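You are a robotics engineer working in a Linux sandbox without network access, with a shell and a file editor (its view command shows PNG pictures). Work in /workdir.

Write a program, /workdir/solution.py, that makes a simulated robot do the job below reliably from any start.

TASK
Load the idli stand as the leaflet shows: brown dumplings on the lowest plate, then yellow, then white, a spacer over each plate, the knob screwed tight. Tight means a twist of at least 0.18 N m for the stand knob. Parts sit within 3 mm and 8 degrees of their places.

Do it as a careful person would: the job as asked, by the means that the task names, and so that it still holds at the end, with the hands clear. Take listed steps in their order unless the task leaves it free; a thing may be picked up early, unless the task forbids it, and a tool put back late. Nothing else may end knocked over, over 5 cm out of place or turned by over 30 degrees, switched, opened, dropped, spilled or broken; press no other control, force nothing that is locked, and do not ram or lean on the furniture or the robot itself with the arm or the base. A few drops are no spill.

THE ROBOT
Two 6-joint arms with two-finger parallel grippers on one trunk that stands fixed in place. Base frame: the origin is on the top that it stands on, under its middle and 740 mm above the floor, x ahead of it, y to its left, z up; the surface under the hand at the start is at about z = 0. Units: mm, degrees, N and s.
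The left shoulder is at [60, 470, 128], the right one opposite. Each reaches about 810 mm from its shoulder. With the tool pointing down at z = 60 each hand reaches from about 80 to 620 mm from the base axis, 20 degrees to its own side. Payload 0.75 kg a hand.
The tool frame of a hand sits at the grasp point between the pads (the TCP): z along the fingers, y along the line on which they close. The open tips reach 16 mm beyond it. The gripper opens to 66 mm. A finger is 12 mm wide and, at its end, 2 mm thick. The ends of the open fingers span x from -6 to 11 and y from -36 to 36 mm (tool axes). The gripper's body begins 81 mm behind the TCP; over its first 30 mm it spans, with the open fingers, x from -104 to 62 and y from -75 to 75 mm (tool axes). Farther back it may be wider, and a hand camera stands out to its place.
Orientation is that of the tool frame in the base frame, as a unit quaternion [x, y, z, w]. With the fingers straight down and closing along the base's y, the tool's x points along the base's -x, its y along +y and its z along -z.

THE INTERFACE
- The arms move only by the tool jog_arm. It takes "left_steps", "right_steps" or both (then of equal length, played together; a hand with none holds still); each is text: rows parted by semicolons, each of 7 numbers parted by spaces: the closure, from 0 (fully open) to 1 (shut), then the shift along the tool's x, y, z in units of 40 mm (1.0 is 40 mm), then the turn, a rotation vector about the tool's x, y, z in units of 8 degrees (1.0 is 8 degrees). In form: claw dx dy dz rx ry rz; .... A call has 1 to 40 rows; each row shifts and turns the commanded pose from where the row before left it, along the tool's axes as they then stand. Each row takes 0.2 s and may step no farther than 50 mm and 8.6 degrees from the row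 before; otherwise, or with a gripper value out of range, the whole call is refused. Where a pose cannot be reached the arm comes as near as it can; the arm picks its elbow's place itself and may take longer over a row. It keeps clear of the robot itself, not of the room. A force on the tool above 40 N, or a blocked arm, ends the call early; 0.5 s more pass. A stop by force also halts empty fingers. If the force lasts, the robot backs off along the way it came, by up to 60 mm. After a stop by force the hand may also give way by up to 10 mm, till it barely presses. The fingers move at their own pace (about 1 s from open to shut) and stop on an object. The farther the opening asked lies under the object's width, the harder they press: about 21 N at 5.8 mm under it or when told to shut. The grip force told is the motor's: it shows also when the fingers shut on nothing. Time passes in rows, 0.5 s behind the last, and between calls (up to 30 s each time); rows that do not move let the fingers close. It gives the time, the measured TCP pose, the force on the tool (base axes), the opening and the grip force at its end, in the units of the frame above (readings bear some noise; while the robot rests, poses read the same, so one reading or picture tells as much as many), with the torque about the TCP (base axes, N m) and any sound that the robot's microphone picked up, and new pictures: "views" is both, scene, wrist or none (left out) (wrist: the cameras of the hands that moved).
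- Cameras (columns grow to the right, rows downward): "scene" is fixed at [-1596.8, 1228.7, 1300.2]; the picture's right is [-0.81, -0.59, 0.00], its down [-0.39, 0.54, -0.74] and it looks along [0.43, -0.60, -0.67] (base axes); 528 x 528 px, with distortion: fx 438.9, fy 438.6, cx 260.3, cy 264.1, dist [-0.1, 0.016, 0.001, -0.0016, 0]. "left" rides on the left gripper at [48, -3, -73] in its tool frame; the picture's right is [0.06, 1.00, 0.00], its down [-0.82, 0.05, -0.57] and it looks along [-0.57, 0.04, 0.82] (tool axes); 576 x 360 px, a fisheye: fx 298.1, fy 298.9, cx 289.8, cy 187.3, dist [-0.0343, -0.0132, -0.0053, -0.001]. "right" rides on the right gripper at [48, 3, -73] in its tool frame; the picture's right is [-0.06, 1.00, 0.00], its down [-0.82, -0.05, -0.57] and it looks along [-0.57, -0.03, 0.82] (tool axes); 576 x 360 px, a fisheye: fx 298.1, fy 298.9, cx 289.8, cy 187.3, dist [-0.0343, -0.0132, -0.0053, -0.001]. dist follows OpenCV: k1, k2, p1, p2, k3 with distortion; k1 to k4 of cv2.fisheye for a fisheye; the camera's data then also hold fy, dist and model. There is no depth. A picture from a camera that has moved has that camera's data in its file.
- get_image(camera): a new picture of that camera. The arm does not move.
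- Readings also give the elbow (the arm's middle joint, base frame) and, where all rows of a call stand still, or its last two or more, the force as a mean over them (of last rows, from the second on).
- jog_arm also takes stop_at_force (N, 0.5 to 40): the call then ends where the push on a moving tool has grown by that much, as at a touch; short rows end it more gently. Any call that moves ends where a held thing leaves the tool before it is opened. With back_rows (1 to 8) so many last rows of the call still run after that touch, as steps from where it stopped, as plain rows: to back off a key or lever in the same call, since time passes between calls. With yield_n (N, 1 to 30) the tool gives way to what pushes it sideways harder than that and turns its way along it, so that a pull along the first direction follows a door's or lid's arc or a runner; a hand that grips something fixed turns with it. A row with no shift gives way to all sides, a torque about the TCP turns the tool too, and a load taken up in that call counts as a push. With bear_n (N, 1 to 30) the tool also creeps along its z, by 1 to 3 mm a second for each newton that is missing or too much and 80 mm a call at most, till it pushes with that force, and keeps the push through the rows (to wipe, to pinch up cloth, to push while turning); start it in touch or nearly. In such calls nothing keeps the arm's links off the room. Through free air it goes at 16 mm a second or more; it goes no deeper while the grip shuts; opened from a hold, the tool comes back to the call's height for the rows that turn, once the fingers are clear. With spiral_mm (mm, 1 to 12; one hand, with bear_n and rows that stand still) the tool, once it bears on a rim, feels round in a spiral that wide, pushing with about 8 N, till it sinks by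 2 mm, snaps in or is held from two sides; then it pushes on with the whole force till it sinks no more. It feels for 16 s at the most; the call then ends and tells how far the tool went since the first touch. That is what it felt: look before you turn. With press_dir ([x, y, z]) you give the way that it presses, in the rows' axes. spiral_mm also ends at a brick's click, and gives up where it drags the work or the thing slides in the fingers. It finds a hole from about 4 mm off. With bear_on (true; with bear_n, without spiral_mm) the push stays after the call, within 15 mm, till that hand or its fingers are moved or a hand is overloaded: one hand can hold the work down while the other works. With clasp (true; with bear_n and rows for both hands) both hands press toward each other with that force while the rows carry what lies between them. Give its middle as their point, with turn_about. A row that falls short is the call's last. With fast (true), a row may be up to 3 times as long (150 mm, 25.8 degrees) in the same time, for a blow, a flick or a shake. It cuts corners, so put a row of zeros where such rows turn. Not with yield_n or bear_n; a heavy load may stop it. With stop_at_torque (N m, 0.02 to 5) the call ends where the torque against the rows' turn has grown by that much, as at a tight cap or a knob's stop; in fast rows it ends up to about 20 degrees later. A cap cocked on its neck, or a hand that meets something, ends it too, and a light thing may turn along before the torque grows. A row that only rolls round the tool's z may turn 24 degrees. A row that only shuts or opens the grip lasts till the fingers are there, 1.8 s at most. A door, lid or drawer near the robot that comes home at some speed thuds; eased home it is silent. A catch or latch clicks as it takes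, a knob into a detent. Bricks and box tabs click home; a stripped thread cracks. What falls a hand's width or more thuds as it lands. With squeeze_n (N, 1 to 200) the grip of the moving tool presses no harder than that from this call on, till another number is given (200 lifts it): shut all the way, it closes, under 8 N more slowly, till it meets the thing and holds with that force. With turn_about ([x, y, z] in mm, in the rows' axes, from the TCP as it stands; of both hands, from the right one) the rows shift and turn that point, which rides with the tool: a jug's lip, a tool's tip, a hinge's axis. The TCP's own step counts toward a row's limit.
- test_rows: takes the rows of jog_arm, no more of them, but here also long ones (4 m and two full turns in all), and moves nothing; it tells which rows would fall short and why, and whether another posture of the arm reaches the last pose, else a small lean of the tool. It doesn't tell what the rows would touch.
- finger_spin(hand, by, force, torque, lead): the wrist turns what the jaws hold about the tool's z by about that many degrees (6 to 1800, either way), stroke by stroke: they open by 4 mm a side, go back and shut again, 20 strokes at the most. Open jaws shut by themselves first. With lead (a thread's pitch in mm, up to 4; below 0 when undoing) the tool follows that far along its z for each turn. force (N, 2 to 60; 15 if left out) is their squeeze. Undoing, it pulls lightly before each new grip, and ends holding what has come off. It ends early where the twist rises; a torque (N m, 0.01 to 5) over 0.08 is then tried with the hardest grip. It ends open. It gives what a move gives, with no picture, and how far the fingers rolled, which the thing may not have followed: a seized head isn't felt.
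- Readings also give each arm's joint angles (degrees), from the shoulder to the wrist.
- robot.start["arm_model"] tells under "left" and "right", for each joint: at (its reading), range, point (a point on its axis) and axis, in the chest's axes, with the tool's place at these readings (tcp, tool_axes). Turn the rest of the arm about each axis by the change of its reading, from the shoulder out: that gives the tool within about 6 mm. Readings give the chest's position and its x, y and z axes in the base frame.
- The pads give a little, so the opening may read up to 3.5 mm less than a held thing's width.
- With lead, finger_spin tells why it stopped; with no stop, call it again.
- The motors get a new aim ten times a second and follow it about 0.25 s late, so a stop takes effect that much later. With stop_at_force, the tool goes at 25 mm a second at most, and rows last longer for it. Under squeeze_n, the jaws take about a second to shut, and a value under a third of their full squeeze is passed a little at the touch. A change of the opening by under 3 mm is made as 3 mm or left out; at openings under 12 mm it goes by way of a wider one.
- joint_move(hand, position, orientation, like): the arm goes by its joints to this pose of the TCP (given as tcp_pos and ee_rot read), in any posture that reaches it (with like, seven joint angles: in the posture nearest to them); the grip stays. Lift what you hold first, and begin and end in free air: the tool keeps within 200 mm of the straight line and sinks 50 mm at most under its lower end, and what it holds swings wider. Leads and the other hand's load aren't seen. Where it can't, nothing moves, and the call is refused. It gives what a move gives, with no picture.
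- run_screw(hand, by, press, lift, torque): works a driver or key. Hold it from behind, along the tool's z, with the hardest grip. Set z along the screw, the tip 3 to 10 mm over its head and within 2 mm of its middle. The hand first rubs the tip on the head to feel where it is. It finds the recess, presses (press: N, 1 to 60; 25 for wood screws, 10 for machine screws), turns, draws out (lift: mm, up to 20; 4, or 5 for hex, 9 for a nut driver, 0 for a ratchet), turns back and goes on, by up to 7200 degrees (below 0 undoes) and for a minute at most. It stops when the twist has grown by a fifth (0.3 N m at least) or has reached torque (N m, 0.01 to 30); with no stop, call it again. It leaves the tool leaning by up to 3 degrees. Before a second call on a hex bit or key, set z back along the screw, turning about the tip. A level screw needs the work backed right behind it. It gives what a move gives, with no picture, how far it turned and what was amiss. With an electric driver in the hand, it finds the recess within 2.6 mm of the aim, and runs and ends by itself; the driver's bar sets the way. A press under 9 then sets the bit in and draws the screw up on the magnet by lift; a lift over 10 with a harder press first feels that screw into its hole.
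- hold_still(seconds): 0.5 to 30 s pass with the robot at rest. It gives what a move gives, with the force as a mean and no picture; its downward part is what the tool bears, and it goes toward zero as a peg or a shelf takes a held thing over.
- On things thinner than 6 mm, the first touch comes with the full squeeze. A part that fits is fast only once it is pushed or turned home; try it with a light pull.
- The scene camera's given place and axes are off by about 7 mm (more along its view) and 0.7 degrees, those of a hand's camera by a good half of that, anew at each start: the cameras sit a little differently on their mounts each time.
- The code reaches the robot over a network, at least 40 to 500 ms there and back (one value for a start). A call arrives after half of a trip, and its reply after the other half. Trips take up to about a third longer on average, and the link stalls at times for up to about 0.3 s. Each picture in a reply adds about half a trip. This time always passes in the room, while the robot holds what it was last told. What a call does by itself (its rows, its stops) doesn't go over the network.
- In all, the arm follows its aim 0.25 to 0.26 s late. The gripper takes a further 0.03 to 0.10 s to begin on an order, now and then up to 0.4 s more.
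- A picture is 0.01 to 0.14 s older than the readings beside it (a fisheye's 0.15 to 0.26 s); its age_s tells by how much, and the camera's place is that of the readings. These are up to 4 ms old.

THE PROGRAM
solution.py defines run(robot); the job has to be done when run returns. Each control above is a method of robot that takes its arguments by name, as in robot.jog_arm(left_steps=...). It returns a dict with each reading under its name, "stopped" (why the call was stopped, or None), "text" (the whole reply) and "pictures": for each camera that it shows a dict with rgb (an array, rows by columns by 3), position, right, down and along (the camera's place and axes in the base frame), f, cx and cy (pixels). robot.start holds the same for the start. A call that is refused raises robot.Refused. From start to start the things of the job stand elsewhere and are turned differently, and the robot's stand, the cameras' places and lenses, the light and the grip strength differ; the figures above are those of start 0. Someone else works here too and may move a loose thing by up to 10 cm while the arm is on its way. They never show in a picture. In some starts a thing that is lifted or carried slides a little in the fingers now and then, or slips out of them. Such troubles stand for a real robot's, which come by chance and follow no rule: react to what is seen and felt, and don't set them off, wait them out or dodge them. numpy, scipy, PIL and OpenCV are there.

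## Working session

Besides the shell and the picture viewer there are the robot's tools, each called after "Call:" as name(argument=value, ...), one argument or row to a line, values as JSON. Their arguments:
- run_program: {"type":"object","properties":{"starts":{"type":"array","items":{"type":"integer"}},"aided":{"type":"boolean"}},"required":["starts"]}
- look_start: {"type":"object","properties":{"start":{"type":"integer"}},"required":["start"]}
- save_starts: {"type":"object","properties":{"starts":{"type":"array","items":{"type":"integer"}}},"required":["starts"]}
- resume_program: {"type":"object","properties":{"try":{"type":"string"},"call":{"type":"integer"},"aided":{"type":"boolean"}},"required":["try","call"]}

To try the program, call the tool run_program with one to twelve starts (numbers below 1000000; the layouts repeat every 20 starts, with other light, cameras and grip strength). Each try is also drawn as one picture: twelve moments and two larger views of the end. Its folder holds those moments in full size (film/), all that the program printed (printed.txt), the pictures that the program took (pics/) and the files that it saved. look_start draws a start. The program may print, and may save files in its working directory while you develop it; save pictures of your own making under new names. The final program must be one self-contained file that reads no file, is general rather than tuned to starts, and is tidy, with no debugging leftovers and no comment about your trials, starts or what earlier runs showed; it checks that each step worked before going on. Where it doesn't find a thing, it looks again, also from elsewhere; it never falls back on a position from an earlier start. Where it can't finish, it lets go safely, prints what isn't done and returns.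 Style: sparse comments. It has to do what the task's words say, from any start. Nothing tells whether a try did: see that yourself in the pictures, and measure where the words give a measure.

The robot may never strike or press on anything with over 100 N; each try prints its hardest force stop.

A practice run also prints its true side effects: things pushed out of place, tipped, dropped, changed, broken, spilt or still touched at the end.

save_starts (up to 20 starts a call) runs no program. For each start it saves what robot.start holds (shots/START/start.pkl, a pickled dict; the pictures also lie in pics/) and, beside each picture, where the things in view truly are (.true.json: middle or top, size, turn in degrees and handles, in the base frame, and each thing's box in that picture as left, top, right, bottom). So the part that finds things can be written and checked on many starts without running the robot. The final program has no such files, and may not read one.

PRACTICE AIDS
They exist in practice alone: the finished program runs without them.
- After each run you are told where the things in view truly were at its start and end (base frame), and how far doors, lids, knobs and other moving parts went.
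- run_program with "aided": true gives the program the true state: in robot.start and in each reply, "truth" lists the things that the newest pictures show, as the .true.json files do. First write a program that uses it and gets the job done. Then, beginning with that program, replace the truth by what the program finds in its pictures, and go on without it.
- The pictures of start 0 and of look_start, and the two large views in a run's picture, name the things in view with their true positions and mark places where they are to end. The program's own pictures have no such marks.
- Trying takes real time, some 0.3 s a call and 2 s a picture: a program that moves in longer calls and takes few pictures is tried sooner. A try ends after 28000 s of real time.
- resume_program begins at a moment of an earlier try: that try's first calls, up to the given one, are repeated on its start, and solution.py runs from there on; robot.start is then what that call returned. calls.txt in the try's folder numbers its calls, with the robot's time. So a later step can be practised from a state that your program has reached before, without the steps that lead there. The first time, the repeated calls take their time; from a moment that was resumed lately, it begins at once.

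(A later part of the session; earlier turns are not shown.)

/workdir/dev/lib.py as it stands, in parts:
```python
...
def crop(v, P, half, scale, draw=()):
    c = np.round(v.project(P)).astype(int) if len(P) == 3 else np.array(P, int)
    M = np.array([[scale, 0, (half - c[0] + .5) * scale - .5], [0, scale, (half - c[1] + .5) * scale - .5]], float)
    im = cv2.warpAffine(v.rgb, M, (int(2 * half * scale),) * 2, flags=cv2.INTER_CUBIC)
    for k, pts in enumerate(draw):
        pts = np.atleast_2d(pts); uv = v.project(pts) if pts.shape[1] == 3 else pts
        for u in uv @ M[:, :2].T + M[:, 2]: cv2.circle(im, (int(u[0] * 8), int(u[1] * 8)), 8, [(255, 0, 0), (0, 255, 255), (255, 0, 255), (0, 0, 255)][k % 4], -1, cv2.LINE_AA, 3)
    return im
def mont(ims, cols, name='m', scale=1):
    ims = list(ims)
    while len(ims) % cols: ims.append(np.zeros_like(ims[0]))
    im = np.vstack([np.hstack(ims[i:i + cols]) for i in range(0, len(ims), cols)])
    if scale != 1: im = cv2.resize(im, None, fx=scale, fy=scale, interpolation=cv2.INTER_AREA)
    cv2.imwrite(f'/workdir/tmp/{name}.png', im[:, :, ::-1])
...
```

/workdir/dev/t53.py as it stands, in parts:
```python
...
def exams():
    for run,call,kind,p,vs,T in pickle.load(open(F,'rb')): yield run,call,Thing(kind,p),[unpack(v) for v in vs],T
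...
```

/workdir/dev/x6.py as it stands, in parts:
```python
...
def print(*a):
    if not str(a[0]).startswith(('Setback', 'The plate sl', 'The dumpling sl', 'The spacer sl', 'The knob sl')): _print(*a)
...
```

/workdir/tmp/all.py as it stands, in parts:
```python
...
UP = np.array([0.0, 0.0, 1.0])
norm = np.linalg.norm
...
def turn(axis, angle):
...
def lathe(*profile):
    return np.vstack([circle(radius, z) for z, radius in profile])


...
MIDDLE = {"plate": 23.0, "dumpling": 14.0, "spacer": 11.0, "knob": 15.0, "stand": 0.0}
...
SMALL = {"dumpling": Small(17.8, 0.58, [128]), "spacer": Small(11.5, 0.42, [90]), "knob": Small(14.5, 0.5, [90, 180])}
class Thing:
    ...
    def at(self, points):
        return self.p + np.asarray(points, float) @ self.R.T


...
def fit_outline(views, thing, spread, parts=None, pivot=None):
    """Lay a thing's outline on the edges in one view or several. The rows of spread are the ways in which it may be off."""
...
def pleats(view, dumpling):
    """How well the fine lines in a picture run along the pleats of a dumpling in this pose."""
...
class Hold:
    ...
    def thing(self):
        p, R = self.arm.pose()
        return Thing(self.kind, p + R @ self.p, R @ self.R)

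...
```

```bash
cd /workdir; cat src/g_hold.py src/i_hand.py
```

```text
# ---------------------------------------------------------------- holding things

# Height of the pads above the thing's foot, openings for taking and leaving it, widths that mean it is held,
# squeeze, length of the straight way in and out, and the pitches to choose from.
Grip = namedtuple("Grip", "height wide loose least most squeeze approach pitches")
GRIP = {
    "plate": Grip(23, 42, 34, 14, 21, 200, 65, [42, 45, 38, 33]),
    "dumpling": Grip(16, 56, 47, 28, 40, 4, 65, [0, -5, 5, -10, 10, -15, 15, -21, 22, -27, 29, 36]),
    "spacer": Grip(15, 42, 32, 15, 22, 200, 65, [33, 38, 30]),
    "knob": Grip(16, 52, 46, 25, 35, 200, 40, [0]),
    "stand": Grip(130, 48, 40, 4, 11, 200, 65, [35, 42, 28]),
}
POST = {"plate": [(76, 12), (9, 28)], "dumpling": [(18.5, 22), (12, 31), (4, 37)], "spacer": [(9.5, 22)], "knob": [(16, 23)],
        "stand": [(60, 3), (10, 20), (4, ROD_TOP)]}
PAD = np.array([2.7, 0.0, 9.0])


def ahead(stance, distance):
    """The stance moved along the fingers."""
    stance = np.array(stance, float)
    stance[..., :3] += distance * facing(stance[..., 3], stance[..., 4])[..., 2]
    return stance


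def grasp_at(thing, heading, pitch):
    heading, pitch = np.broadcast_arrays(np.asarray(heading, float), np.asarray(pitch, float))
    point = thing.middle if thing.lying else thing.at(GRIP[thing.kind].height * UP)
    point[2] = max(point[2], thing.floor + 11)
    pad = PAD * [thing.kind != "knob", 1, 1]
    return np.concatenate([point - facing(heading, pitch) @ pad, heading[..., None], pitch[..., None]], -1)


def posts_of(thing):
    if thing.lying or thing.doubtful and thing.kind in SMALL:
        return [(*thing.middle[:2], 19, thing.middle[2] + 20)]
    return [(*thing.p[:2], radius, thing.p[2] + top) for radius, top in POST[thing.kind]]


class Hold:
    """How a thing sits in the fingers."""

    def __init__(self, arm, thing):
        self.arm, self.kind, self.taken = arm, thing.kind, thing
        self.note(thing)
        pad = self.p + GRIP[self.kind].height * self.R[:, 2]
        if self.kind != "dumpling":
            self.R = rotvec(np.cross(self.R[:, 2], unit(self.R[:, 2] * [1, 0, 1]))) @ self.R
        self.p = pad * [1, 0, 1] - GRIP[self.kind].height * self.R[:, 2]

    def note(self, thing):
        p, R = self.arm.pose()
        self.p, self.R = R.T @ (thing.p - p), R.T @ thing.R

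    def thing(self):
        p, R = self.arm.pose()
        return Thing(self.kind, p + R @ self.p, R @ self.R)

    @property
    def firm(self):
        return GRIP[self.kind].least < self.arm.width < GRIP[self.kind].most

    @property
    def load(self):
        return self.p + np.vstack([circle(radius, z, 14) for radius, top in POST[self.kind] for z in (0, top)]) @ self.R.T

    def resting(self, place, heading, pitch):
        """The stance in which the thing rests on a place, whichever way up this pitch brings it."""
        R = facing(heading, pitch)
        thing = Thing(self.kind, R @ self.p, R @ self.R)
        return np.r_[place - [*thing.middle[:2], thing.floor], heading, pitch]

    def stance(self, p, heading):
        """The stance in which the thing stands upright at p."""
        pitch = np.degrees(np.arctan2(-self.R[0, 2], -self.R[2, 2]))
        return np.r_[p - facing(heading, pitch) @ self.p, heading, pitch]

    def measure(self):
        """See how the thing sits now; gives the view."""
        view = self.arm.look()
        if not self.firm:
            raise Trouble("the %s is not in the fingers" % self.kind)
        thing, pad, none = self.thing(), view.tool_p + view.tool_R @ PAD, np.zeros(3)
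        y = view.tool_R[:, 1]
        spin, tip, sink = np.r_[none, thing.R[:, 2]], np.r_[none, y], np.r_[-UP, none]
        spread, slips = [np.r_[0.6 * y, none], 1.2 * sink], [0 * spin, 4 * sink]
        if self.kind in ("plate", "dumpling"):
            spread.append(np.r_[(1.5 if self.kind == "plate" else 0.4) * np.cross(y, UP), none])
        if self.kind != "dumpling":
            spread.append(2 * tip)
            slips += [7 * tip, -7 * tip]
        if self.kind in ("plate", "knob"):
            spread.append(4 * spin)
            slips += [angle * spin for angle in (-18, -9, 9, 18)]
        fits = [fit_outline(view, shifted(thing, slip, pad), spread, pivot=pad) for slip in slips]
        p, R = self.p, self.R
        thing = max(fits, key=lambda fit: fit.score + (0.05 if self.kind == "dumpling" else 0.02) * (fit is fits[0]))
        self.note(thing)
        dbg('inhand', self.kind, self.p - p, np.degrees(Rotation.from_matrix(self.R @ R.T).as_rotvec()), thing.score, fits[0].score, tr(thing))
        return view


# ---------------------------------------------------------------- taking and leaving

TIPPING = np.array([-46, -38, -20, 0, 20, 38, 45, 52])
CLEAR_HEIGHT = 220.0


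class Hands(Bench):
    """Picks things up, sets them down, stands fallen ones up and gets the hands free after a setback."""

    def refind(self, view, thing):
        """A thing as a close view shows it, or None. A dumpling that shows poorly is also looked at from the sides."""
        spread = [2, 2, 0, 0, 0, 2 if thing.kind == "plate" else 8 * (thing.kind == "knob" or thing.lying)]
        found = fit_outline(view, thing, spread)
        if thing.kind == "dumpling" and 0.25 < found.score < 0.58:
            dbg('poor', found.p - thing.p, found.score, tr(found))
            stance = view.arm.stance()
            found = fit_outline(self.look_round(thing) or view, thing, spread)
            self.travel(view.arm, stance, view.width)
        dbg('refind', thing.kind, found.p - thing.p, found.score, found.seen, tr(found))
        return found if found.score > 0.45 else None

    def review(self, view, thing):
        """Take a thing's place from the last view before the grip, and make sure that nothing has been put beside it."""
        if thing.kind == "stand":
            rod = fit_outline(view, thing, [1.5, 1.5, 0, 0, 0, 0], [lathe((100, 4), (ROD_TOP, 4))])
            dbg('rod', rod.p - thing.p, rod.score)
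            if rod.score < 0.5:
                raise Trouble("the stand is not where it was")
            return
        found = self.refind(view, thing)
        if not found or norm(found.p - thing.p) > 7:
            self.doubt(thing, "is not where it was")
        thing.p[:2], thing.R = found.p[:2], found.R
        for kind in SMALL if thing.kind in SMALL else ():
            for other in self.strangers(view, kind):
                if norm(other.p - thing.p) < 90:
                    self.doubt(other, "beside it is new there")

    def grasp(self, arm, thing, stance):
        grip, opening = GRIP[thing.kind], arm.width
        arm.go(stance, 90)
        arm.settle(1.0)
        arm.grip(0, grip.squeeze)
        dbg('shut', arm.width, arm.miss())
        if not grip.least < arm.width < grip.most:
            arm.grip(opening)
            self.doubt(thing, "was missed by the fingers")
        self.forget(thing)
        arm.hold = Hold(arm, thing)

    def take(self, arm, thing, heading, pitch, lift=45.0):
        grip = GRIP[thing.kind]
        self.travel(arm, ahead(grasp_at(thing, heading, pitch), -65), grip.loose if 15 < self.off_axis(thing.p) < 76 else grip.wide)
        self.review(arm.look(), thing)
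        grasp = grasp_at(thing, heading, pitch)
        self.grasp(arm, thing, grasp)
        arm.go(grasp + lift * RAISE, 80)
        arm.learn(np.abs(arm.way) > 0.9, 0.6)
        if thing.kind != "stand":
            arm.hold.measure()

    def fetch(self, arm, thing, target, rise, lift=45.0):
        """Pick a thing up in a grip that suits the target; gives the heading for setting it down."""
        heading, then, pitch = self.choose(arm, thing, target, rise)
        if thing.kind == "knob":
            heading += wrap(thing.yaw + 22.5 - heading, 45)
        self.take(arm, thing, heading, pitch, lift)
        return then

    def draw(self, arm, end):
        """Move straight toward a stance, as far as there is room."""
        stances = np.linspace(arm.stance(), end, 15)
        gaps = self.room(arm).clearance(arm, arm.joints(stances), hand_points(arm.width, arm.hold.load if arm.hold else None))
        count = np.argmin(np.r_[gaps[1:] > min(gaps[0], 4) - 2.5, False])
        dbg('draw short', count, gaps) if count < 14 else None
        if count:
            arm.go(stances[count], 80)
            arm.learn(np.abs(arm.way) > 0.9, 0.5)

    def leave(self, arm, things, p=None):
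        """Let the held thing join these things, upright at p or else in doubt, and draw the fingers back."""
        thing, now, grip = arm.hold.taken, arm.hold.thing(), GRIP[arm.hold.kind]
        dbg('leave', thing.kind, now.p - (0 if p is None else p), 'miss', arm.miss(), tr(now))
        thing.p, thing.R = (now.p, now.R) if p is None else (np.array(p, float), turn(2, np.radians(now.yaw)))
        thing.doubtful = p is None
        arm.grip(grip.loose)
        arm.hold = None
        things.append(thing)
        self.draw(arm, ahead(arm.stance(), -grip.approach))

    def set_down(self, arm, place, heading, pitch):
        self.travel(arm, arm.hold.resting(place, heading, pitch) + 30 * RAISE)
        arm.hold.measure()
        arm.go(arm.hold.resting(place, heading, pitch) + 1.5 * RAISE, 45)
        arm.settle(1.5, 1.5)
        self.leave(arm, self.loose)

    def set_stand(self, place, heading):
        arm = self.right
        arm.go(arm.hold.stance(place + 20 * UP, heading), 70)
        arm.settle(2.0)
        arm.go(arm.hold.stance(place - 5 * UP, heading), 30)
        self.leave(arm, self.stack, place)

    def vacancies(self, arm, thing, pitches):
        """The places on the tray that have fallen free, and the merits of the grips there."""
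        kinds = [thing.kind] + ["dumpling"] * (thing.kind in SMALL)
        places = [Thing(thing.kind, place.p) for place in self.places if place.kind in kinds]
        others = np.array([post for other in self.loose + self.stack if other is not thing for post in posts_of(other)])
        places = [place for place in places if (norm(others[:, :2] - place.p[:2], axis=1) - others[:, 2]).min() > POST[thing.kind][0][0] + 3]
        if not places:
            raise Trouble("there is no free place for the %s" % thing.kind)
        return [place.p for place in places], np.array([self.merits(arm, place, [thing], 35, pitches) for place in places])

    def threaded(self, hold):
        p = hold.thing().p
        return self.off_axis(p) < 14 and p[2] < ROD_TOP

    def put_back(self, arm):
        hold = arm.hold
        if hold.kind == "stand":
            self.set_stand(hold.taken.p, arm.stance()[3])
            return
        if self.threaded(hold):
            arm.go(hold.stance(self.axis(ROD_TOP + 18), arm.stance()[3]), 60)
        pitch = np.clip(wrap(hold.stance(UP, 0)[4]), TIPPING[0], TIPPING[-1])
        places, merits = self.vacancies(arm, hold.taken, [pitch])
        k, _, j = best(merits - np.abs(HEADINGS - arm.stance()[3]) / 60)
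        if not np.isfinite(merits.max()):
            raise Trouble("the %s can't be put back" % hold.kind)
        self.set_down(arm, places[k], HEADINGS[j], pitch)

    def stand_up(self, thing):
        """Turn a fallen thing up by taking it from one side and leaving it from the other, or first lay it where that can be done."""
        arm = self.right
        take = self.merits(arm, thing, [thing], 45, TIPPING)
        places, put = self.vacancies(arm, thing, TIPPING)
        off = thing.lean - HEADINGS
        square = np.abs(wrap(off, 180)) < 2.6
        swing = np.cos(np.radians(off))[:, None] * (TIPPING - TIPPING[:, None])[:, None]
        rest = np.abs(thing.tilt - 90 * (thing.tilt > 150) - swing)
        able = square[:, None] & (rest < (33 if thing.kind == "dumpling" else 16))
        total = np.where(able, take[..., None] + put.max((0, 2)) - rest, -np.inf)
        if np.isfinite(total.max()):
            first, i, second = best(total)
            k, j = best(put[:, second] - np.abs(HEADINGS - HEADINGS[i]) / 120)
        else:
            leans = np.arange(0, 360, 5)
            forward_, backward = (np.abs(wrap(HEADINGS - leans[:, None] - half)) < 1 for half in (0, 180))
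            later = np.maximum(np.where(forward_, put[:, :1], -np.inf), np.where(backward, put[:, -1:], -np.inf)).max(2)
            later = later[:, np.round((off[:, None] + HEADINGS) / 5).astype(int) % len(leans)]
            take = take - np.where(square, 0, 5 if thing.kind == "dumpling" else np.inf)
            total = take[:, :, None] + put[:, :, None] + later[:, None] - np.abs(HEADINGS - HEADINGS[:, None]) / 120
            k, first, i, j = best(total)
            second = first
        dbg('stand up', thing.kind, thing.tilt, thing.lean, total.max(), HEADINGS[i], TIPPING[first], places[k], HEADINGS[j], TIPPING[second])
        if not np.isfinite(total.max()):
            raise Trouble("the fallen %s can't be taken" % thing.kind)
        self.take(arm, thing, HEADINGS[i], TIPPING[first])
        self.set_down(arm, places[k], HEADINGS[j], TIPPING[second])

    def recover(self):
        """Get both hands empty and above everything."""
        for arm in (self.right, self.left):
            arm.note(self.robot.hold_still(seconds=1.0))
            if arm.hold and not arm.hold.firm:
                print("The %s slipped out of the fingers." % arm.hold.kind)
                self.hints[arm.hold.kind], arm.hold = arm.hold.thing().p, None
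            if arm.hold:
                self.put_back(arm)
            elif arm.closure == 1 and arm.width > 4:
                arm.grip(arm.width + 14)
            if arm.stance()[2] < CLEAR_HEIGHT - 5:
                self.draw(arm, arm.stance() + (CLEAR_HEIGHT - arm.stance()[2]) * RAISE)

    def retire(self):
        """Park the hands; what one still holds is lowered as far as there is room and let go."""
        for arm in (self.right, self.left):
            with suppress(Trouble, self.robot.Refused):
                self.travel(arm, np.r_[PARK[arm.side][:4], arm.stance()[4] if arm.hold else 0])
            if arm.hold:
                with suppress(Trouble, self.robot.Refused):
                    self.draw(arm, arm.stance() - arm.hold.thing().floor * RAISE)
                with suppress(Trouble, self.robot.Refused):
                    self.leave(arm, self.loose)
```

```bash
cd /workdir; cat src/j_job.py
```

```text
# ---------------------------------------------------------------- the job

ORDER = [name for colour in ("brown", "yellow", "white") for name in ("plate", colour, colour, colour, "spacer")] + ["knob"]
FIRST_SEAT, STOREY, KNOB_SEAT = 20.0, 50.0, 170.0
NEAR_ENOUGH = 485.0
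KNOB_GRIP = 189.0
# Twists on the knob (N m): the free stand turns along, the knob is tight with a margin, and the most that is applied.
SNUG, TIGHT, AMPLE = 0.13, 0.29, 0.35
# The bearing from the rod at which the left hand can press on the top plate.
LAND = 80.0
PROBES = [(0, 0), (0, 0)] + [p[:2] for p in circle(2.2, 0, 4)] + [p[:2] for p in circle(3.5, 0, 6, 30)]
PATIENCE = 18


class Job(Hands):
    def __init__(self, robot):
        super().__init__(robot)
        self.yaw, self.drag, self.tight, self.done = 0.0, 0.0, False, False

    def remaining(self):
        """The parts that have yet to go on, in their order."""
        names = [self.name(thing) for thing in self.stack]
        return [name for k, name in enumerate(ORDER) if ORDER[:k].count(name) >= names.count(name)]

    def seat(self, kind):
        """The height at which the next part of this kind comes to rest on the rod."""
        plates = sum(thing.kind == "plate" for thing in self.stack)
        return {"plate": FIRST_SEAT + STOREY * plates, "spacer": self.top.p[2] + HUB_TOP, "knob": KNOB_SEAT + 7}[kind]

    def bring_stand(self):
        """Set the stand nearer to the right arm if that can't reach all over it."""
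        arm, stand = self.right, self.stack[0]
        self.locate(arm)
        if norm((stand.p - SHOULDER["right"])[:2]) < NEAR_ENOUGH and stand.p[0] > 275:
            return
        grid = np.stack(np.meshgrid(np.arange(100, 500, 4.0), np.arange(-260, 200, 4.0), [0.0]), -1)[:, :, 0]
        free = 4 * ndimage.distance_transform_edt(self.bare(grid))
        far = norm((grid - SHOULDER["right"])[..., :2], axis=-1)
        x = grid[..., 0]
        excess = np.maximum([far - NEAR_ENOUGH + 15, far - NEAR_ENOUGH - 12, 290 - x, 255 - x, 80 - free, 68 - free], 0)
        cost = np.where(free < 61, np.inf, norm(grid - stand.p, axis=-1) + np.tensordot([8, 20, 4, 20, 1, 14], excess, 1))
        place = grid[best(-cost)]
        dbg('place', stand.p, place, far[best(-cost)], free[best(-cost)])
        if np.isfinite(cost.min()) and norm(place - stand.p) > 10:
            self.set_stand(place, self.fetch(arm, stand, Thing("stand", place), 20, lift=28))
            self.locate(arm)

    def best_yaw(self):
        """The first plate's yaw at which the right hand gets best into the wells of the two low plates."""
        angles = np.arange(0, 360, 15)
        wells = [self.axis(FIRST_SEAT + STOREY * storey + 2) + 41 * level(angle + 60 * (1 - storey)) for storey in (0, 1) for angle in angles]
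        worst = np.reshape([self.merits(self.right, Thing("dumpling", well), [], 35).max() for well in wells], (6, -1)).min(0)
        dbg('yaws', worst)
        return angles[(worst - np.abs(wrap(angles[:8], 120)) / 100).argmax()]

    # The rod

    def probe(self, arm, tip):
        """Lower the held part gently from over the rod's tip; tells whether the rod went in."""
        arm.go(tip, 50)
        arm.settle(0.7, 1.5)
        tip = arm.stance()
        for depth in (14, 19, 24):
            arm.go(tip - depth * RAISE, 30, free=False)
            dbg('probe', depth, arm.miss(), arm.hold.thing().p[2], tr(arm.hold.thing()), tr(self.stack[0]))
            if arm.hold.thing().p[2] < ROD_TOP - 5:
                return True
            if arm.miss()[2] > 10:
                break
        arm.go(tip + 10 * RAISE, 50)
        return False

    def find_rod(self, arm, over):
        """Bring the held part on to the rod's tip. over(z) is the stance that holds it on the axis at that height."""
        self.travel(arm, over(ROD_TOP + 16))
        for offset in PROBES:
            arm.hold.measure()
            moved = self.watch(self.other(arm))
            if moved > 25:
                raise Trouble("the stand has been moved")
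            if moved > 10 or abs(over(0)[3] - arm.stance()[3]) > 4:
                self.travel(arm, over(ROD_TOP + 16))
            if self.probe(arm, over(ROD_TOP + 5) + [*offset, 0, 0, 0]):
                return
        raise Trouble("the %s doesn't go on the rod" % arm.hold.kind)

    def thread(self, arm, thing, seat):
        """Take a plate or a spacer and slide it down the rod."""
        heading = self.fetch(arm, thing, Thing(thing.kind, self.axis(seat), turn(2, np.radians(self.yaw))), ROD_TOP + 16 - seat)
        hold = arm.hold

        def over(z):
            twist = wrap(self.yaw - hold.thing().yaw + arm.stance()[3] - heading, 120) if thing.kind == "plate" else 0
            return hold.stance(self.axis(z), heading + twist)

        if not self.threaded(hold):
            self.find_rod(arm, over)
        for z in (max(ROD_TOP - 45, seat), seat):
            arm.go(over(z), 80, free=False)
            dbg('down', arm.miss())
            if arm.miss()[2] > 16:
                raise Trouble("the %s sticks on the rod" % thing.kind)
            if thing.kind == "plate":
                hold.measure()
        for _ in range(2):
            gap, twist = hold.thing().p[2] - seat, over(0)[3] - arm.stance()[3]
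            if gap > 2 or abs(twist) > 2:
                arm.go(over(seat - min(arm.miss()[2], 10)), 40, free=False)
        self.leave(arm, self.stack, self.axis(seat))

    def on_rod(self, view, thing):
        """A plate, spacer or knob as a view shows it near its supposed place on the rod, or None."""
        if thing.kind == "plate":
            found = fit_holes(view, thing)
            dbg('on rod', *([found.p - thing.p, found.score] if found else []))
            return found if found and found.score > 6 and abs(found.p[2] - thing.p[2]) < 8 else None
        starts = [Thing(thing.kind, thing.p, turn(2, np.radians(yaw))) for yaw in (0, 15, 30)]
        found = max((fit_outline(view, start, [0.8, 0.8, 1.5, 0, 0, 6]) for start in starts), key=lambda fit: fit.score)
        shade = tint(view, patch(view, found.middle, 7))
        dbg('on rod', thing.kind, found.p - thing.p, found.score, found.seen, found.yaw, shade, tr(found))
        return found if found.score > 0.5 and coloured_like(thing.kind, shade * [0, 1, 1]) else None

    def retrieve(self, name):
        """Find a missing thing; one that was lost over the rod may have slid down it."""
        kind = "dumpling" if name in SHADES else name
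        if kind != "dumpling" and self.remaining()[:1] == [kind] and kind in self.hints and self.off_axis(self.hints[kind]) < 30:
            thing = Thing(kind, self.axis(self.seat(kind)))
            for heading in (0, 40):
                view = self.look_at(self.arm_for(kind), thing.middle, heading, 12, 210)
                found = view and self.on_rod(view, thing)
                if found:
                    self.stack.append(Thing(kind, thing.p, found.R))
                    return
        self.search(kind)

    # Plates, dumplings and spacers

    def add_plate(self, plate):
        if len(self.stack) == 1:
            self.bring_stand()
            self.stand_by(self.left)
            self.yaw = self.best_yaw()
        self.inspect(self.left)
        if len(self.stack) > 1:
            self.yaw = self.top.yaw + 60
        self.thread(self.left, plate, self.seat("plate"))

    def check_plate(self):
        """Make sure that the newest plate is down on its seat, and turn it if it isn't staggered as it should be."""
        plate = self.top
        holes = fit_holes(self.prepare(self.right), plate)
        if holes and holes.score > 8 and holes.p[2] > plate.p[2] + 6:
            raise Trouble("the plate is not down on its seat")
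        if abs(wrap(plate.yaw - self.yaw, 120)) > 3 and plate.troubles < 5:
            plate.troubles += 1
            self.prepare(self.left)
            self.thread(self.left, plate, plate.p[2])
            self.check_plate()

    def lay(self, dumpling, heading):
        arm, place = self.right, self.top.at(WELLS[dumpling.well])
        arm.go(arm.hold.stance(place + 2 * UP, heading), 45)
        arm.settle(0.7, 2.0)
        self.leave(arm, self.stack, place)

    def centre(self, dumpling, tolerance):
        """Look at a dumpling from just over its well, and set it anew till it sits in the middle."""
        arm = self.right
        for attempt in range(6):
            view = arm.look()
            self.note_top(view)
            found = self.refind(view, dumpling)
            if not found:
                self.doubt(dumpling, "is not in its well")
            dbg('RESULT', self.name(dumpling), found.p - dumpling.p, seated(found, self.top))
            if norm(found.p - dumpling.p) < min(tolerance + 0.18 * attempt, 2.5):
                return
            if attempt < 5:
                heading, pitch = arm.stance()[3:]
                dumpling.p = found.p + UP
                self.grasp(arm, dumpling, grasp_at(dumpling, heading, pitch))
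                arm.go(arm.stance() + 14 * RAISE, 45)
                self.lay(dumpling, heading)
        self.doubt(dumpling, "doesn't sit in the middle of its well")

    def inspect(self, arm, closely=False):
        """Locate the stand for a hand, and see to each dumpling on the top plate that seems to have shifted."""
        view, unsure = self.prepare(arm), []
        for dumpling in self.filling:
            found = fit_outline(view, dumpling, [2, 2, 0, 0, 0, 0])
            dbg('inspect', found.p - dumpling.p, found.score, found.seen, seated(found, self.top))
            if dumpling.troubles < 6 and (closely or found.seen > 0.7 and (found.score < 0.45 or norm(found.p - dumpling.p) > 2.4)):
                unsure.append(dumpling)
        if unsure and arm is self.left:
            self.prepare(self.right)
        for dumpling in unsure:
            dumpling.troubles += 1
            _, heading, pitch = self.choose(self.right, dumpling, dumpling, 35)
            self.travel(self.right, ahead(grasp_at(dumpling, heading, pitch), -65), GRIP["dumpling"].loose)
            self.centre(dumpling, 2.2)
        if unsure:
            self.prepare(arm)

    def add_dumpling(self, dumpling):
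        arm, plate = self.right, self.top
        if not self.filling:
            self.check_plate()
        empty = set(range(3)) - {thing.well for thing in self.filling}
        dumpling.well = max(empty, key=lambda k: norm(plate.at(WELLS[k]) - SHOULDER["right"]))
        well = WELLS[dumpling.well]
        heading = self.fetch(arm, dumpling, Thing("dumpling", plate.at(well)), 35)
        self.travel(arm, arm.hold.stance(plate.at(well) + 32 * UP, heading))
        before = plate.at(well)
        if not self.note_top(arm.hold.measure()):
            self.watch(self.left)
        if norm(plate.at(well) - before) > 12:
            raise Trouble("the stand has been moved")
        self.lay(dumpling, heading)
        self.centre(dumpling, 1.5)

    def add_spacer(self, spacer):
        self.inspect(self.right)
        self.thread(self.right, spacer, self.seat("spacer"))
        if not self.on_rod(self.right.look(), spacer):
            self.forget(spacer)
            raise Trouble("the spacer is not on its seat")

    # The knob

    def add_knob(self, knob):
        arm = self.right
        self.inspect(arm)
        heading = self.fetch(arm, knob, Thing("knob", self.axis(KNOB_SEAT)), 30)
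        self.find_rod(arm, lambda z: arm.hold.stance(self.axis(z), heading))
        arm.roll(135 - np.degrees(arm.goal[5]))
        self.leave(arm, self.stack, self.axis(self.seat("knob")))

    @property
    def knob(self):
        return next(thing for thing in self.stack if thing.kind == "knob")

    def shut_on_knob(self):
        """Grip the knob and bear down on it a little."""
        arm = self.right
        arm.go(np.r_[self.axis(KNOB_GRIP), arm.stance()[3], 0], 70, free=False)
        arm.settle(0.8, 1.5)
        arm.grip(0)
        dbg('knob grip', arm.width, arm.miss(), arm.pose()[0])
        if arm.width < 12:
            self.forget(self.knob)
        if not GRIP["knob"].least < arm.width < GRIP["knob"].most:
            raise Trouble("the fingers missed the knob")
        arm.go(arm.stance() - 3 * RAISE, 30, free=False)

    def reach_knob(self, roll):
        """Grip the knob on the rod by two flats, with the wrist rolled about this far."""
        arm = self.right
        heading = bearing(self.axis(0) - SHOULDER["right"]) - roll
        self.travel(arm, np.r_[self.axis(KNOB_GRIP + 50), heading, 0], GRIP["knob"].loose)
        found = self.on_rod(arm.look(), self.knob)
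        if not found:
            self.forget(self.knob)
            raise Trouble("the knob is not on the rod")
        heading += wrap(found.yaw + 22.5 - heading, 45)
        arm.go(np.r_[self.axis(KNOB_GRIP + 50), heading, 0], 150)
        self.drag = np.mean([arm.roll(angle) * np.sign(angle) for angle in (8, 8, -8, -8)])
        dbg('friction', self.drag)
        self.shut_on_knob()

    def let_knob_go(self):
        self.right.grip(GRIP["knob"].loose)
        self.right.go(self.right.stance() + 50 * RAISE, 70)

    def run_down(self):
        """Turn the knob, stroke by stroke, till it bears on the spacer."""
        arm = self.right
        self.locate(arm)
        self.reach_knob(-130)
        for _ in range(13):
            for _ in range(3):
                twist = arm.roll(90) - self.drag
                dbg('stroke', twist, arm.miss())
                if twist > SNUG:
                    self.let_knob_go()
                    self.knob.p[2] = KNOB_SEAT
                    return
            arm.grip(GRIP["knob"].loose)
            arm.roll(-270)
            self.shut_on_knob()
        raise Trouble("the knob doesn't screw down")

    def wrench(self, angle):
        """Turn the gripped knob by small steps, till it is tight or starts to slip; gives the greatest twist."""
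        arm, most = self.right, 0.0
        start, width = arm.pose()[0], arm.width
        for _ in range(int(angle / 8)):
            twist = arm.roll(8) - self.drag
            dbg('wrench', twist, arm.width, np.degrees(arm.q[5]), arm.pose()[0] - start)
            if norm(arm.pose()[0] - start) > 3.5 or abs(arm.width - width) > 1.5:
                break
            most = max(most, twist)
            if most > AMPLE:
                break
        return most

    def steady_stand(self):
        """Press the left fingertips on the top plate, between two dumplings."""
        arm, land = self.left, LAND + wrap(self.top.yaw - LAND, 120)
        stance = np.r_[self.top.at(SHEET * UP) + 48 * level(land) - facing(land - 180, 68) @ [8, 0, 16], land - 180, 68]
        self.travel(arm, ahead(stance, -90) + 25 * RAISE, 0)
        arm.go(stance + 12 * RAISE, 60)
        arm.settle(1.5, 3.0)
        arm.go(stance - 30 * RAISE, 25, free=False)
        dbg('press', arm.miss(), arm.reply['left_ft_force'])
        if arm.miss()[2] < 18:
            raise Trouble("the left hand doesn't bear on the plate")

    def tighten(self):
        """Run the knob down, turn the stand by it till the left hand can steady the top plate, and twist the knob tight."""
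        arm, twists = self.right, []
        self.travel(self.left, PARK["left"])
        self.run_down()
        for _ in range(7):
            self.locate(arm)
            spin = (self.top.yaw - LAND + 15) % 120 - 15
            if spin > 15:
                self.reach_knob(-spin / 2)
                self.wrench(spin + 8)
            else:
                self.reach_knob(55)
                self.steady_stand()
                twists.append(self.wrench(166 - np.degrees(arm.goal[5])))
                arm.grip(GRIP["knob"].loose)
                self.left.go(self.left.stance() + 45 * RAISE, 40)
                self.left.go(ahead(self.left.stance(), -90), 90)
            self.let_knob_go()
            if twists and max(twists) > TIGHT - 0.01 * (len(twists) - 1):
                self.tight = True
                return
        raise Trouble("the knob is not tight")

    def check_all(self):
        self.inspect(self.right, closely=True)
        view = self.look_at(self.right, self.axis(150), 0, 25, 220)
        found = view and self.note_top(view) and self.on_rod(view, self.knob)
        if found and found.p[2] > KNOB_SEAT + 5:
            self.tight = False
            raise Trouble("the knob is not down on its seat")
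        self.done = True

    # The whole

    def add(self, name):
        """Put the next part on: of several, one that lies on something first, a fallen or troublesome one last."""
        thing = min((thing for thing in self.loose if self.name(thing) == name),
                    key=lambda t: (t.floor < TRAY_FLOOR + 8, t.troubles // 2, t.lying, abs(t.p[1])))
        try:
            if thing.lying and thing.kind in SMALL:
                self.stand_up(thing)
            else:
                getattr(self, "add_" + thing.kind)(thing)
        except Trouble:
            thing.troubles += 1
            raise

    def step(self):
        doubtful = [thing for thing in self.loose if thing.doubtful]
        missing = [name for name in NEEDED if self.surplus(name) < 0]
        if not self.places:
            self.survey()
            gauge(self)
        elif doubtful:
            self.examine(doubtful[0])
        elif missing:
            self.retrieve(missing[0])
        elif self.remaining():
            self.add(self.remaining()[0])
        elif not self.tight:
            self.tighten()
        else:
            self.check_all()

    def work(self):
        """Go on, step by step, till the job is done or many steps in a row have brought nothing."""
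        most, idle, upset = 0, 0, False
        while not self.done and idle < PATIENCE:
            try:
                if upset:
                    self.recover()
                upset = False
                snap(self)
                self.step()
            except Exception as trouble:
                print("Setback: %s" % trouble)
                dbg('SETBACK', trouble, '' if isinstance(trouble, Trouble) else _tb.format_exc())
                upset = True
            most, idle = max(most, len(self.stack)), 0 if len(self.stack) > most else idle + 1
        if upset:
            with suppress(Exception):
                self.recover()


def run(robot):
    job = Job(robot)
    try:
        job.work()
    finally:
        job.retire()
    if job.done:
        print("The stand is loaded and its knob is tight.")
    else:
        print("Not done: %s." % ", ".join(job.remaining() + ["tightening the knob"] * (not job.tight) + ["the last check"]))
```

```bash
cd /workdir/dev; cat lib.py | head -30; cat t21.py | head -40; cat > t56.py <<'E'
from t53 import *
import lib
from multiprocessing import Pool
def allfits(views, thing):
    kind, (radius, _, tilts) = thing.kind, SMALL[thing.kind]
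    ball = lathe(*[(MIDDLE[kind] + radius * np.sin(a), radius * np.cos(a)) for a in np.linspace(-1.5, 1.5, 13)])
    middle = fit_outline(views, thing, [3, 3, 4, 0, 0, 0], [ball]).middle
    fits = [fit_outline(views, Thing(kind, thing.middle - (MIDDLE[kind] + sink) * UP), [3, 3, 2, 0, 0, 0]) for sink in (3, 8)]
    for tilt, lean in [(0, 0), (0, 22.5)] + [(tilt, lean) for tilt in tilts for lean in range(0, 360, 24)]:
        R = turn(2, np.radians(lean)) @ turn(1, np.radians(tilt)) @ turn(2, np.radians(22.5))
        fits.append(fit_outline(views, Thing(kind, middle - MIDDLE[kind] * R[:, 2], R), [1.5, 1.5, 1.5, 0, 0, 7], pivot=middle))
    return [(f,np.mean([pleats(v,f) for v in views])) for f in fits]
E=[e for e in exams() if e[2].kind=='dumpling']
def one(i):
    run,call,th,views,T=E[i]
    F=allfits(views,th)
    up=max([f for f in F if not f[0].lying],key=lambda f:f[0].score+.7*f[1]); ly=max([f for f in F if f[0].lying],key=lambda f:f[0].score+.7*f[1])
    t=''
    if T:
        t=min(T,key=lambda t:norm(t['centre']-up[0].at([0,0,18.7])))
        t='%s tilt%.0f eU %.1f eL %.1f'%(t['name'][:6],t['tilt'],norm(t['centre']-up[0].at([0,0,18.7])),norm(t['centre']-ly[0].at([0,0,18.7])))
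    return '%s %d n%d z%.0f U %.2f %.2f z%.0f | L %.2f %.2f z%.0f ln%.0f | %s'%(run,call,len(views),th.p[2],up[0].score,up[1],up[0].floor,ly[0].score,ly[1],ly[0].floor,ly[0].lean,t)
with Pool(8) as p:
    for l in p.map(one,range(len(E))): print(l)
E
nproc; time python3 t56.py
```

```text
import sys, glob, pickle, os
import numpy as np, cv2
np.set_printoptions(precision=2, suppress=True, linewidth=170)
_src = ''.join(open(f).read() for f in sorted(glob.glob('/workdir/src/*.py')))
open('/workdir/tmp/all.py', 'w').write(_src)
def dbg(*a): pass
tr = seated = lambda *a: ''
exec(compile(_src, '/workdir/tmp/all.py', 'exec'))
class FakeRobot:
    def __init__(s, start): s.start = start
def replay(run, cals=None):
    """-> arms, [(call index, View, truth)]"""
    log = pickle.load(open(f'/workdir/runs/{run}/log.pkl', 'rb'))
    arms = {n: Arm(FakeRobot(log[0][2]), n) for n in ('left', 'right')}; out = []; truth = None
    if cals:
        for n in arms: arms[n].errors = cals[n].copy()
    for i, (n, kw, d) in enumerate(log):
        truth = d.get('truth') or truth
        if 'left_tcp_pos' in d:
            for a in arms.values(): a.note(d)
        for c, p in (d.get('pictures') or {}).items():
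            if c != 'scene' and n != 'start':
                v = View(arms[c], p); v.rgb = p['rgb']; v.call = i; v.truth = truth; v.pic = p; out.append(v)
    return arms, out, log
def crop(v, P, half, scale, draw=()):
    c = np.round(v.project(P)).astype(int) if len(P) == 3 else np.array(P, int)
    M = np.array([[scale, 0, (half - c[0] + .5) * scale - .5], [0, scale, (half - c[1] + .5) * scale - .5]], float)
    im = cv2.warpAffine(v.rgb, M, (int(2 * half * scale),) * 2, flags=cv2.INTER_CUBIC)
    for k, pts in enumerate(draw):
        pts = np.atleast_2d(pts); uv = v.project(pts) if pts.shape[1] == 3 else pts
from lib import *
def load(run):
    log=pickle.load(open(f'/workdir/runs/{run}/log.pkl','rb')); return replay(run,log[0][2].get('errors'))
if __name__=='__main__':
  arms,V,log=load('016_start0')
  ims=[]
  for v in V[8:16]:
    D=dumplings_in(v,4.); print(v.call,[(np.round(d.p[:2]).astype(int).tolist(),round(float(d.score),2),round(float(d.seen),2)) for d in D])
    a=v.rgb.copy()
    for d in D: cv2.circle(a,tuple(v.project(d.p+15*UP).astype(int)),3,(255,0,0),-1)
    ims.append(a)
  mont(ims[:6],3,'m',0.8)
  a=arms['right']
  for i in range(168,186):
    n,kw,d=log[i]
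    if 'right_tcp_pos' in d and n=='jog_arm': a.note(d); print(i,d['t'],a.pose()[0],d['right_ft_force'],a.width,kw['right_steps'].count(';')+1)
2
031_start101 311 n3 z4 U 0.22 -0.05 z7 | L 0.23 0.72 z5 ln-174 | 
031_start101 323 n3 z8 U 0.87 0.40 z5 | L 0.69 0.30 z1 ln-141 | yellow tilt0 eU 0.9 eL 8.5
031_start101 748 n3 z122 U 0.57 0.32 z123 | L 0.47 0.20 z120 ln-176 | white  tilt0 eU 1.0 eL 7.9
031_start101 798 n3 z122 U 0.55 0.37 z123 | L 0.43 0.25 z118 ln-143 | white  tilt0 eU 0.8 eL 9.2
031_start101 813 n3 z129 U 0.57 0.35 z123 | L 0.51 0.19 z118 ln-196 | white  tilt0 eU 0.8 eL 9.5
031_start101 847 n3 z122 U 0.57 0.34 z123 | L 0.53 0.24 z120 ln-142 | white  tilt0 eU 0.7 eL 7.8
031_start101 880 n3 z122 U 0.74 0.44 z124 | L 0.61 0.33 z119 ln-145 | white  tilt0 eU 1.3 eL 8.7
031_start101 928 n3 z122 U 0.53 0.36 z123 | L 0.46 0.20 z119 ln-196 | white  tilt0 eU 1.1 eL 9.0
031_start101 943 n3 z129 U 0.57 0.36 z123 | L 0.45 0.25 z118 ln-171 | white  tilt0 eU 1.0 eL 9.2
031_start102 781 n3 z122 U 0.50 0.29 z124 | L 0.43 0.21 z120 ln-143 | white  tilt0 eU 1.8 eL 7.5
031_start102 818 n3 z129 U 0.43 -0.06 z125 | L 0.41 0.13 z120 ln-48 | white  tilt0 eU 11.2 eL 15.7
031_start102 883 n3 z129 U 0.44 -0.06 z133 | L 0.43 0.12 z128 ln-50 | white  tilt0 eU 16.6 eL 16.3
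031_start102 943 n3 z129 U 0.38 0.06 z125 | L 0.34 0.26 z132 ln-102 | white  tilt0 eU 8.3 eL 19.6
031_start102 1024 n3 z129 U 0.47 0.32 z124 | L 0.33 0.22 z132 ln-56 | white  tilt0 eU 2.0 eL 12.3
031_start102 1075 n3 z129 U 0.35 0.24 z136 | L 0.33 0.24 z132 ln-59 | white  tilt0 eU 16.3 eL 12.8
031_start102 1134 n3 z129 U 0.50 0.30 z124 | L 0.42 0.14 z119 ln-115 | white  tilt0 eU 2.1 eL 8.1
031_start102 1202 n3 z129 U 0.52 0.29 z124 | L 0.45 0.15 z123 ln-100 | white  tilt0 eU 2.2 eL 5.5
031_start102 1341 n3 z129 U 0.37 -0.01 z136 | L 0.38 0.12 z132 ln-263 | white  tilt0 eU 22.2 eL 13.9
031_start102 1456 n3 z129 U 0.46 0.34 z124 | L 0.42 0.17 z122 ln-137 | white  tilt0 eU 2.0 eL 5.8
031_start102 1532 n3 z129 U 0.34 0.21 z135 | L 0.33 0.23 z132 ln-55 | white  tilt0 eU 15.7 eL 12.5
031_start102 1591 n3 z129 U 0.47 -0.01 z129 | L 0.47 0.21 z127 ln-120 | white  tilt0 eU 12.6 eL 14.5
031_start102 1654 n3 z129 U 0.48 0.31 z124 | L 0.41 0.21 z119 ln-141 | white  tilt0 eU 2.1 eL 7.9
031_start104 802 n3 z122 U 0.47 0.33 z123 | L 0.39 0.20 z118 ln-148 | white  tilt0 eU 1.0 eL 9.2
031_start104 872 n3 z129 U 0.49 0.34 z123 | L 0.41 0.19 z118 ln-144 | white  tilt0 eU 1.0 eL 9.0
031_start104 1109 n3 z129 U 0.49 0.31 z122 | L 0.44 0.18 z118 ln-113 | white  tilt0 eU 1.1 eL 8.6
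031_start104 1173 n3 z129 U 0.48 0.31 z123 | L 0.42 0.17 z118 ln-144 | white  tilt0 eU 1.1 eL 9.0
031_start104 1290 n3 z129 U 0.51 0.38 z123 | L 0.51 0.13 z117 ln-173 | white  tilt0 eU 1.3 eL 10.3
031_start104 1616 n3 z129 U 0.52 0.37 z123 | L 0.50 0.12 z118 ln-197 | white  tilt0 eU 0.8 eL 9.3
031_start112 910 n3 z122 U 0.55 0.30 z123 | L 0.45 0.22 z119 ln-71 | white  tilt0 eU 0.7 eL 9.3
031_start112 953 n3 z122 U 0.64 0.44 z123 | L 0.51 0.30 z119 ln-97 | white  tilt0 eU 1.2 eL 9.0
031_start112 1001 n3 z122 U 0.77 0.40 z124 | L 0.61 0.32 z119 ln-145 | white  tilt0 eU 2.2 eL 9.3
031_start112 1045 n3 z122 U 0.53 0.31 z123 | L 0.46 0.17 z123 ln-120 | white  tilt0 eU 1.1 eL 6.3
031_start112 1079 n3 z129 U 0.44 -0.08 z125 | L 0.43 0.12 z120 ln52 | white  tilt0 eU 14.3 eL 12.2
031_start112 1146 n3 z129 U 0.37 0.04 z130 | L 0.35 0.18 z127 ln-120 | white  tilt0 eU 16.9 eL 17.5
031_start112 1197 n3 z129 U 0.59 0.31 z123 | L 0.51 0.17 z117 ln-197 | white  tilt0 eU 0.8 eL 10.7
032_start106 474 n3 z121 U 0.60 0.31 z121 | L 0.49 0.28 z117 ln-122 | white  tilt3 eU 0.6 eL 9.6
032_start111 172 n3 z4 U 0.15 0.11 z-5 | L 0.13 0.60 z-1 ln-169 | 
032_start111 184 n3 z8 U 0.96 0.30 z4 | L 0.78 0.25 z1 ln-145 | brown  tilt0 eU 0.9 eL 9.2
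033_start114 481 n3 z8 U 0.90 0.35 z5 | L 0.67 0.37 z1 ln-125 | white  tilt0 eU 1.4 eL 8.6
033_start116 148 n3 z4 U 0.25 0.07 z4 | L 0.26 0.55 z3 ln-175 | 
033_start116 162 n3 z8 U 0.94 0.28 z4 | L 0.89 0.04 z-0 ln-0 | brown  tilt0 eU 0.6 eL 10.2
034_start115 217 n3 z29 U 0.34 -0.11 z33 | L 0.35 0.11 z29 ln48 | 
034_start115 247 n3 z8 U 0.61 0.33 z1 | L 0.51 0.41 z-1 ln-175 | brown  tilt0 eU 1.4 eL 7.4
034_start115 291 n3 z29 U 0.33 -0.09 z28 | L 0.34 0.09 z23 ln48 | 
034_start115 385 n3 z8 U 0.59 0.35 z3 | L 0.52 0.47 z8 ln-145 | brown  tilt0 eU 3.1 eL 10.4
034_start115 448 n3 z8 U 0.47 0.22 z12 | L 0.48 0.45 z8 ln-144 | brown  tilt0 eU 13.6 eL 12.0
034_start115 495 n3 z8 U 0.58 0.34 z2 | L 0.53 0.36 z1 ln-172 | brown  tilt0 eU 1.7 eL 6.5
034_start115 615 n3 z8 U 0.98 0.30 z4 | L 0.74 0.34 z0 ln-168 | brown  tilt0 eU 0.7 eL 9.4
034_start117 538 n3 z6 U 0.88 0.41 z5 | L 0.71 0.31 z-0 ln-119 | yellow tilt0 eU 0.4 eL 9.9
034_start118 314 n3 z8 U 0.89 -0.03 z6 | L 0.79 0.17 z2 ln-194 | yellow tilt128 eU 11.8 eL 7.5
034_start118 394 n3 z32 U 0.73 -0.03 z12 | L 0.70 0.04 z8 ln-71 | 
034_start118 421 n3 z33 U 0.77 -0.00 z13 | L 0.72 0.00 z10 ln-46 | 
034_start118 448 n3 z32 U 0.54 -0.05 z16 | L 0.32 0.22 z27 ln-165 | 
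034_start118 477 n3 z8 U 0.85 -0.02 z10 | L 0.86 0.03 z5 ln-1 | yellow tilt128 eU 11.3 eL 1.4
034_start118 505 n3 z31 U 0.89 0.00 z10 | L 0.84 -0.01 z6 ln47 | 
034_start118 535 n3 z31 U 0.76 -0.04 z11 | L 0.76 -0.01 z6 ln-44 | yellow tilt128 eU 12.6 eL 2.4
034_start118 563 n3 z31 U 0.86 0.00 z11 | L 0.56 0.18 z15 ln-197 | 
034_start118 592 n3 z32 U 0.52 -0.04 z18 | L 0.35 0.24 z30 ln-146 | 
034_start118 619 n3 z32 U 0.85 -0.02 z12 | L 0.74 -0.00 z9 ln-45 | 
034_start119 167 n3 z8 U 0.96 0.47 z5 | L 0.79 0.36 z0 ln-175 | brown  tilt0 eU 1.4 eL 10.0
034_start119 211 n3 z4 U 0.16 0.05 z-4 | L 0.18 0.54 z4 ln-166 | 
034_start119 225 n3 z8 U 0.97 0.41 z4 | L 0.78 0.27 z0 ln-168 | brown  tilt0 eU 0.5 eL 9.7
034_start119 275 n3 z8 U 0.55 0.47 z1 | L 0.51 0.23 z-4 ln-46 | brown  tilt0 eU 0.9 eL 10.1
034_start119 339 n3 z8 U 0.58 0.48 z-1 | L 0.50 0.27 z-4 ln-47 | brown  tilt0 eU 1.3 eL 10.2
034_start119 355 n3 z29 U 0.28 0.03 z19 | L 0.22 0.28 z24 ln-70 | 
034_start119 377 n3 z29 U 0.29 -0.04 z25 | L 0.28 0.42 z21 ln-112 | 
034_start119 397 n3 z29 U 0.24 -0.09 z26 | L 0.27 0.13 z22 ln-170 | 
034_start119 415 n3 z8 U 0.55 0.46 z0 | L 0.50 0.22 z-4 ln-29 | brown  tilt0 eU 0.7 eL 9.8
034_start119 428 n2 z8 U 0.51 -0.06 z7 | L 0.51 0.27 z2 ln-194 | 
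034_start119 450 n3 z29 U 0.28 -0.12 z27 | L 0.30 0.21 z25 ln-120 | 
034_start119 465 n2 z8 U 0.37 0.01 z7 | L 0.44 0.29 z3 ln-142 | 
034_start119 484 n3 z29 U 0.28 -0.03 z25 | L 0.30 0.39 z21 ln-96 | 
034_start119 550 n3 z8 U 0.52 0.45 z1 | L 0.45 0.35 z-3 ln-169 | brown  tilt0 eU 1.0 eL 9.1
034_start119 590 n3 z8 U 0.52 0.51 z0 | L 0.48 0.22 z-3 ln-21 | brown  tilt0 eU 0.9 eL 8.8
034_start119 658 n3 z8 U 0.56 0.45 z0 | L 0.47 0.29 z-5 ln-141 | brown  tilt0 eU 1.1 eL 11.1
real	0m47.411s
user	1m28.239s
sys	0m4.629s
```

```bash
cd /workdir/dev; cat > t57.py <<'E'
from t53 import *
sel=[('034_start115',448),('034_start118',314),('034_start118',477),('034_start118',535)]
ims=[]
for run,call,th,views,T in exams():
    if (run,call) in sel:
        t=T[0]; print(run,call,th.p,t['centre'],t['tilt'],{k:v for k,v in t.items() if k not in('centre','tilt')})
        for v in views: ims.append(crop(v,t['centre'],55,3,[t['centre']]))
mont(ims,6,'m',0.8)
E
python3 t57.py
```

```text
034_start115 448 [ 361.09 -187.65    7.8 ] [ 369.65 -180.2    19.  ] 0 {'name': 'brown dumpling', 'size': [37.0, 37.0, 37.0], 'yaw': -123.0, 'foot_top_z': [0.0, 37.0]}
034_start118 314 [ 206.69 -158.52    7.8 ] [ 209.08 -155.51   14.  ] 128 {'name': 'yellow dumpling', 'size': [37.0, 37.0, 37.0], 'yaw': 115.0, 'foot_top_z': [-18.0, 45.0]}
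034_start118 477 [ 284.64 -300.16    7.8 ] [ 289.62 -300.31   18.  ] 128 {'name': 'yellow dumpling', 'size': [37.0, 37.0, 37.0], 'yaw': 68.0, 'foot_top_z': [-14.0, 49.0]}
034_start118 535 [ 278.94 -307.58   30.55] [ 287.64 -305.32   18.  ] 128 {'name': 'yellow dumpling', 'size': [37.0, 37.0, 37.0], 'yaw': 2.0, 'foot_top_z': [-14.0, 49.0]}
```

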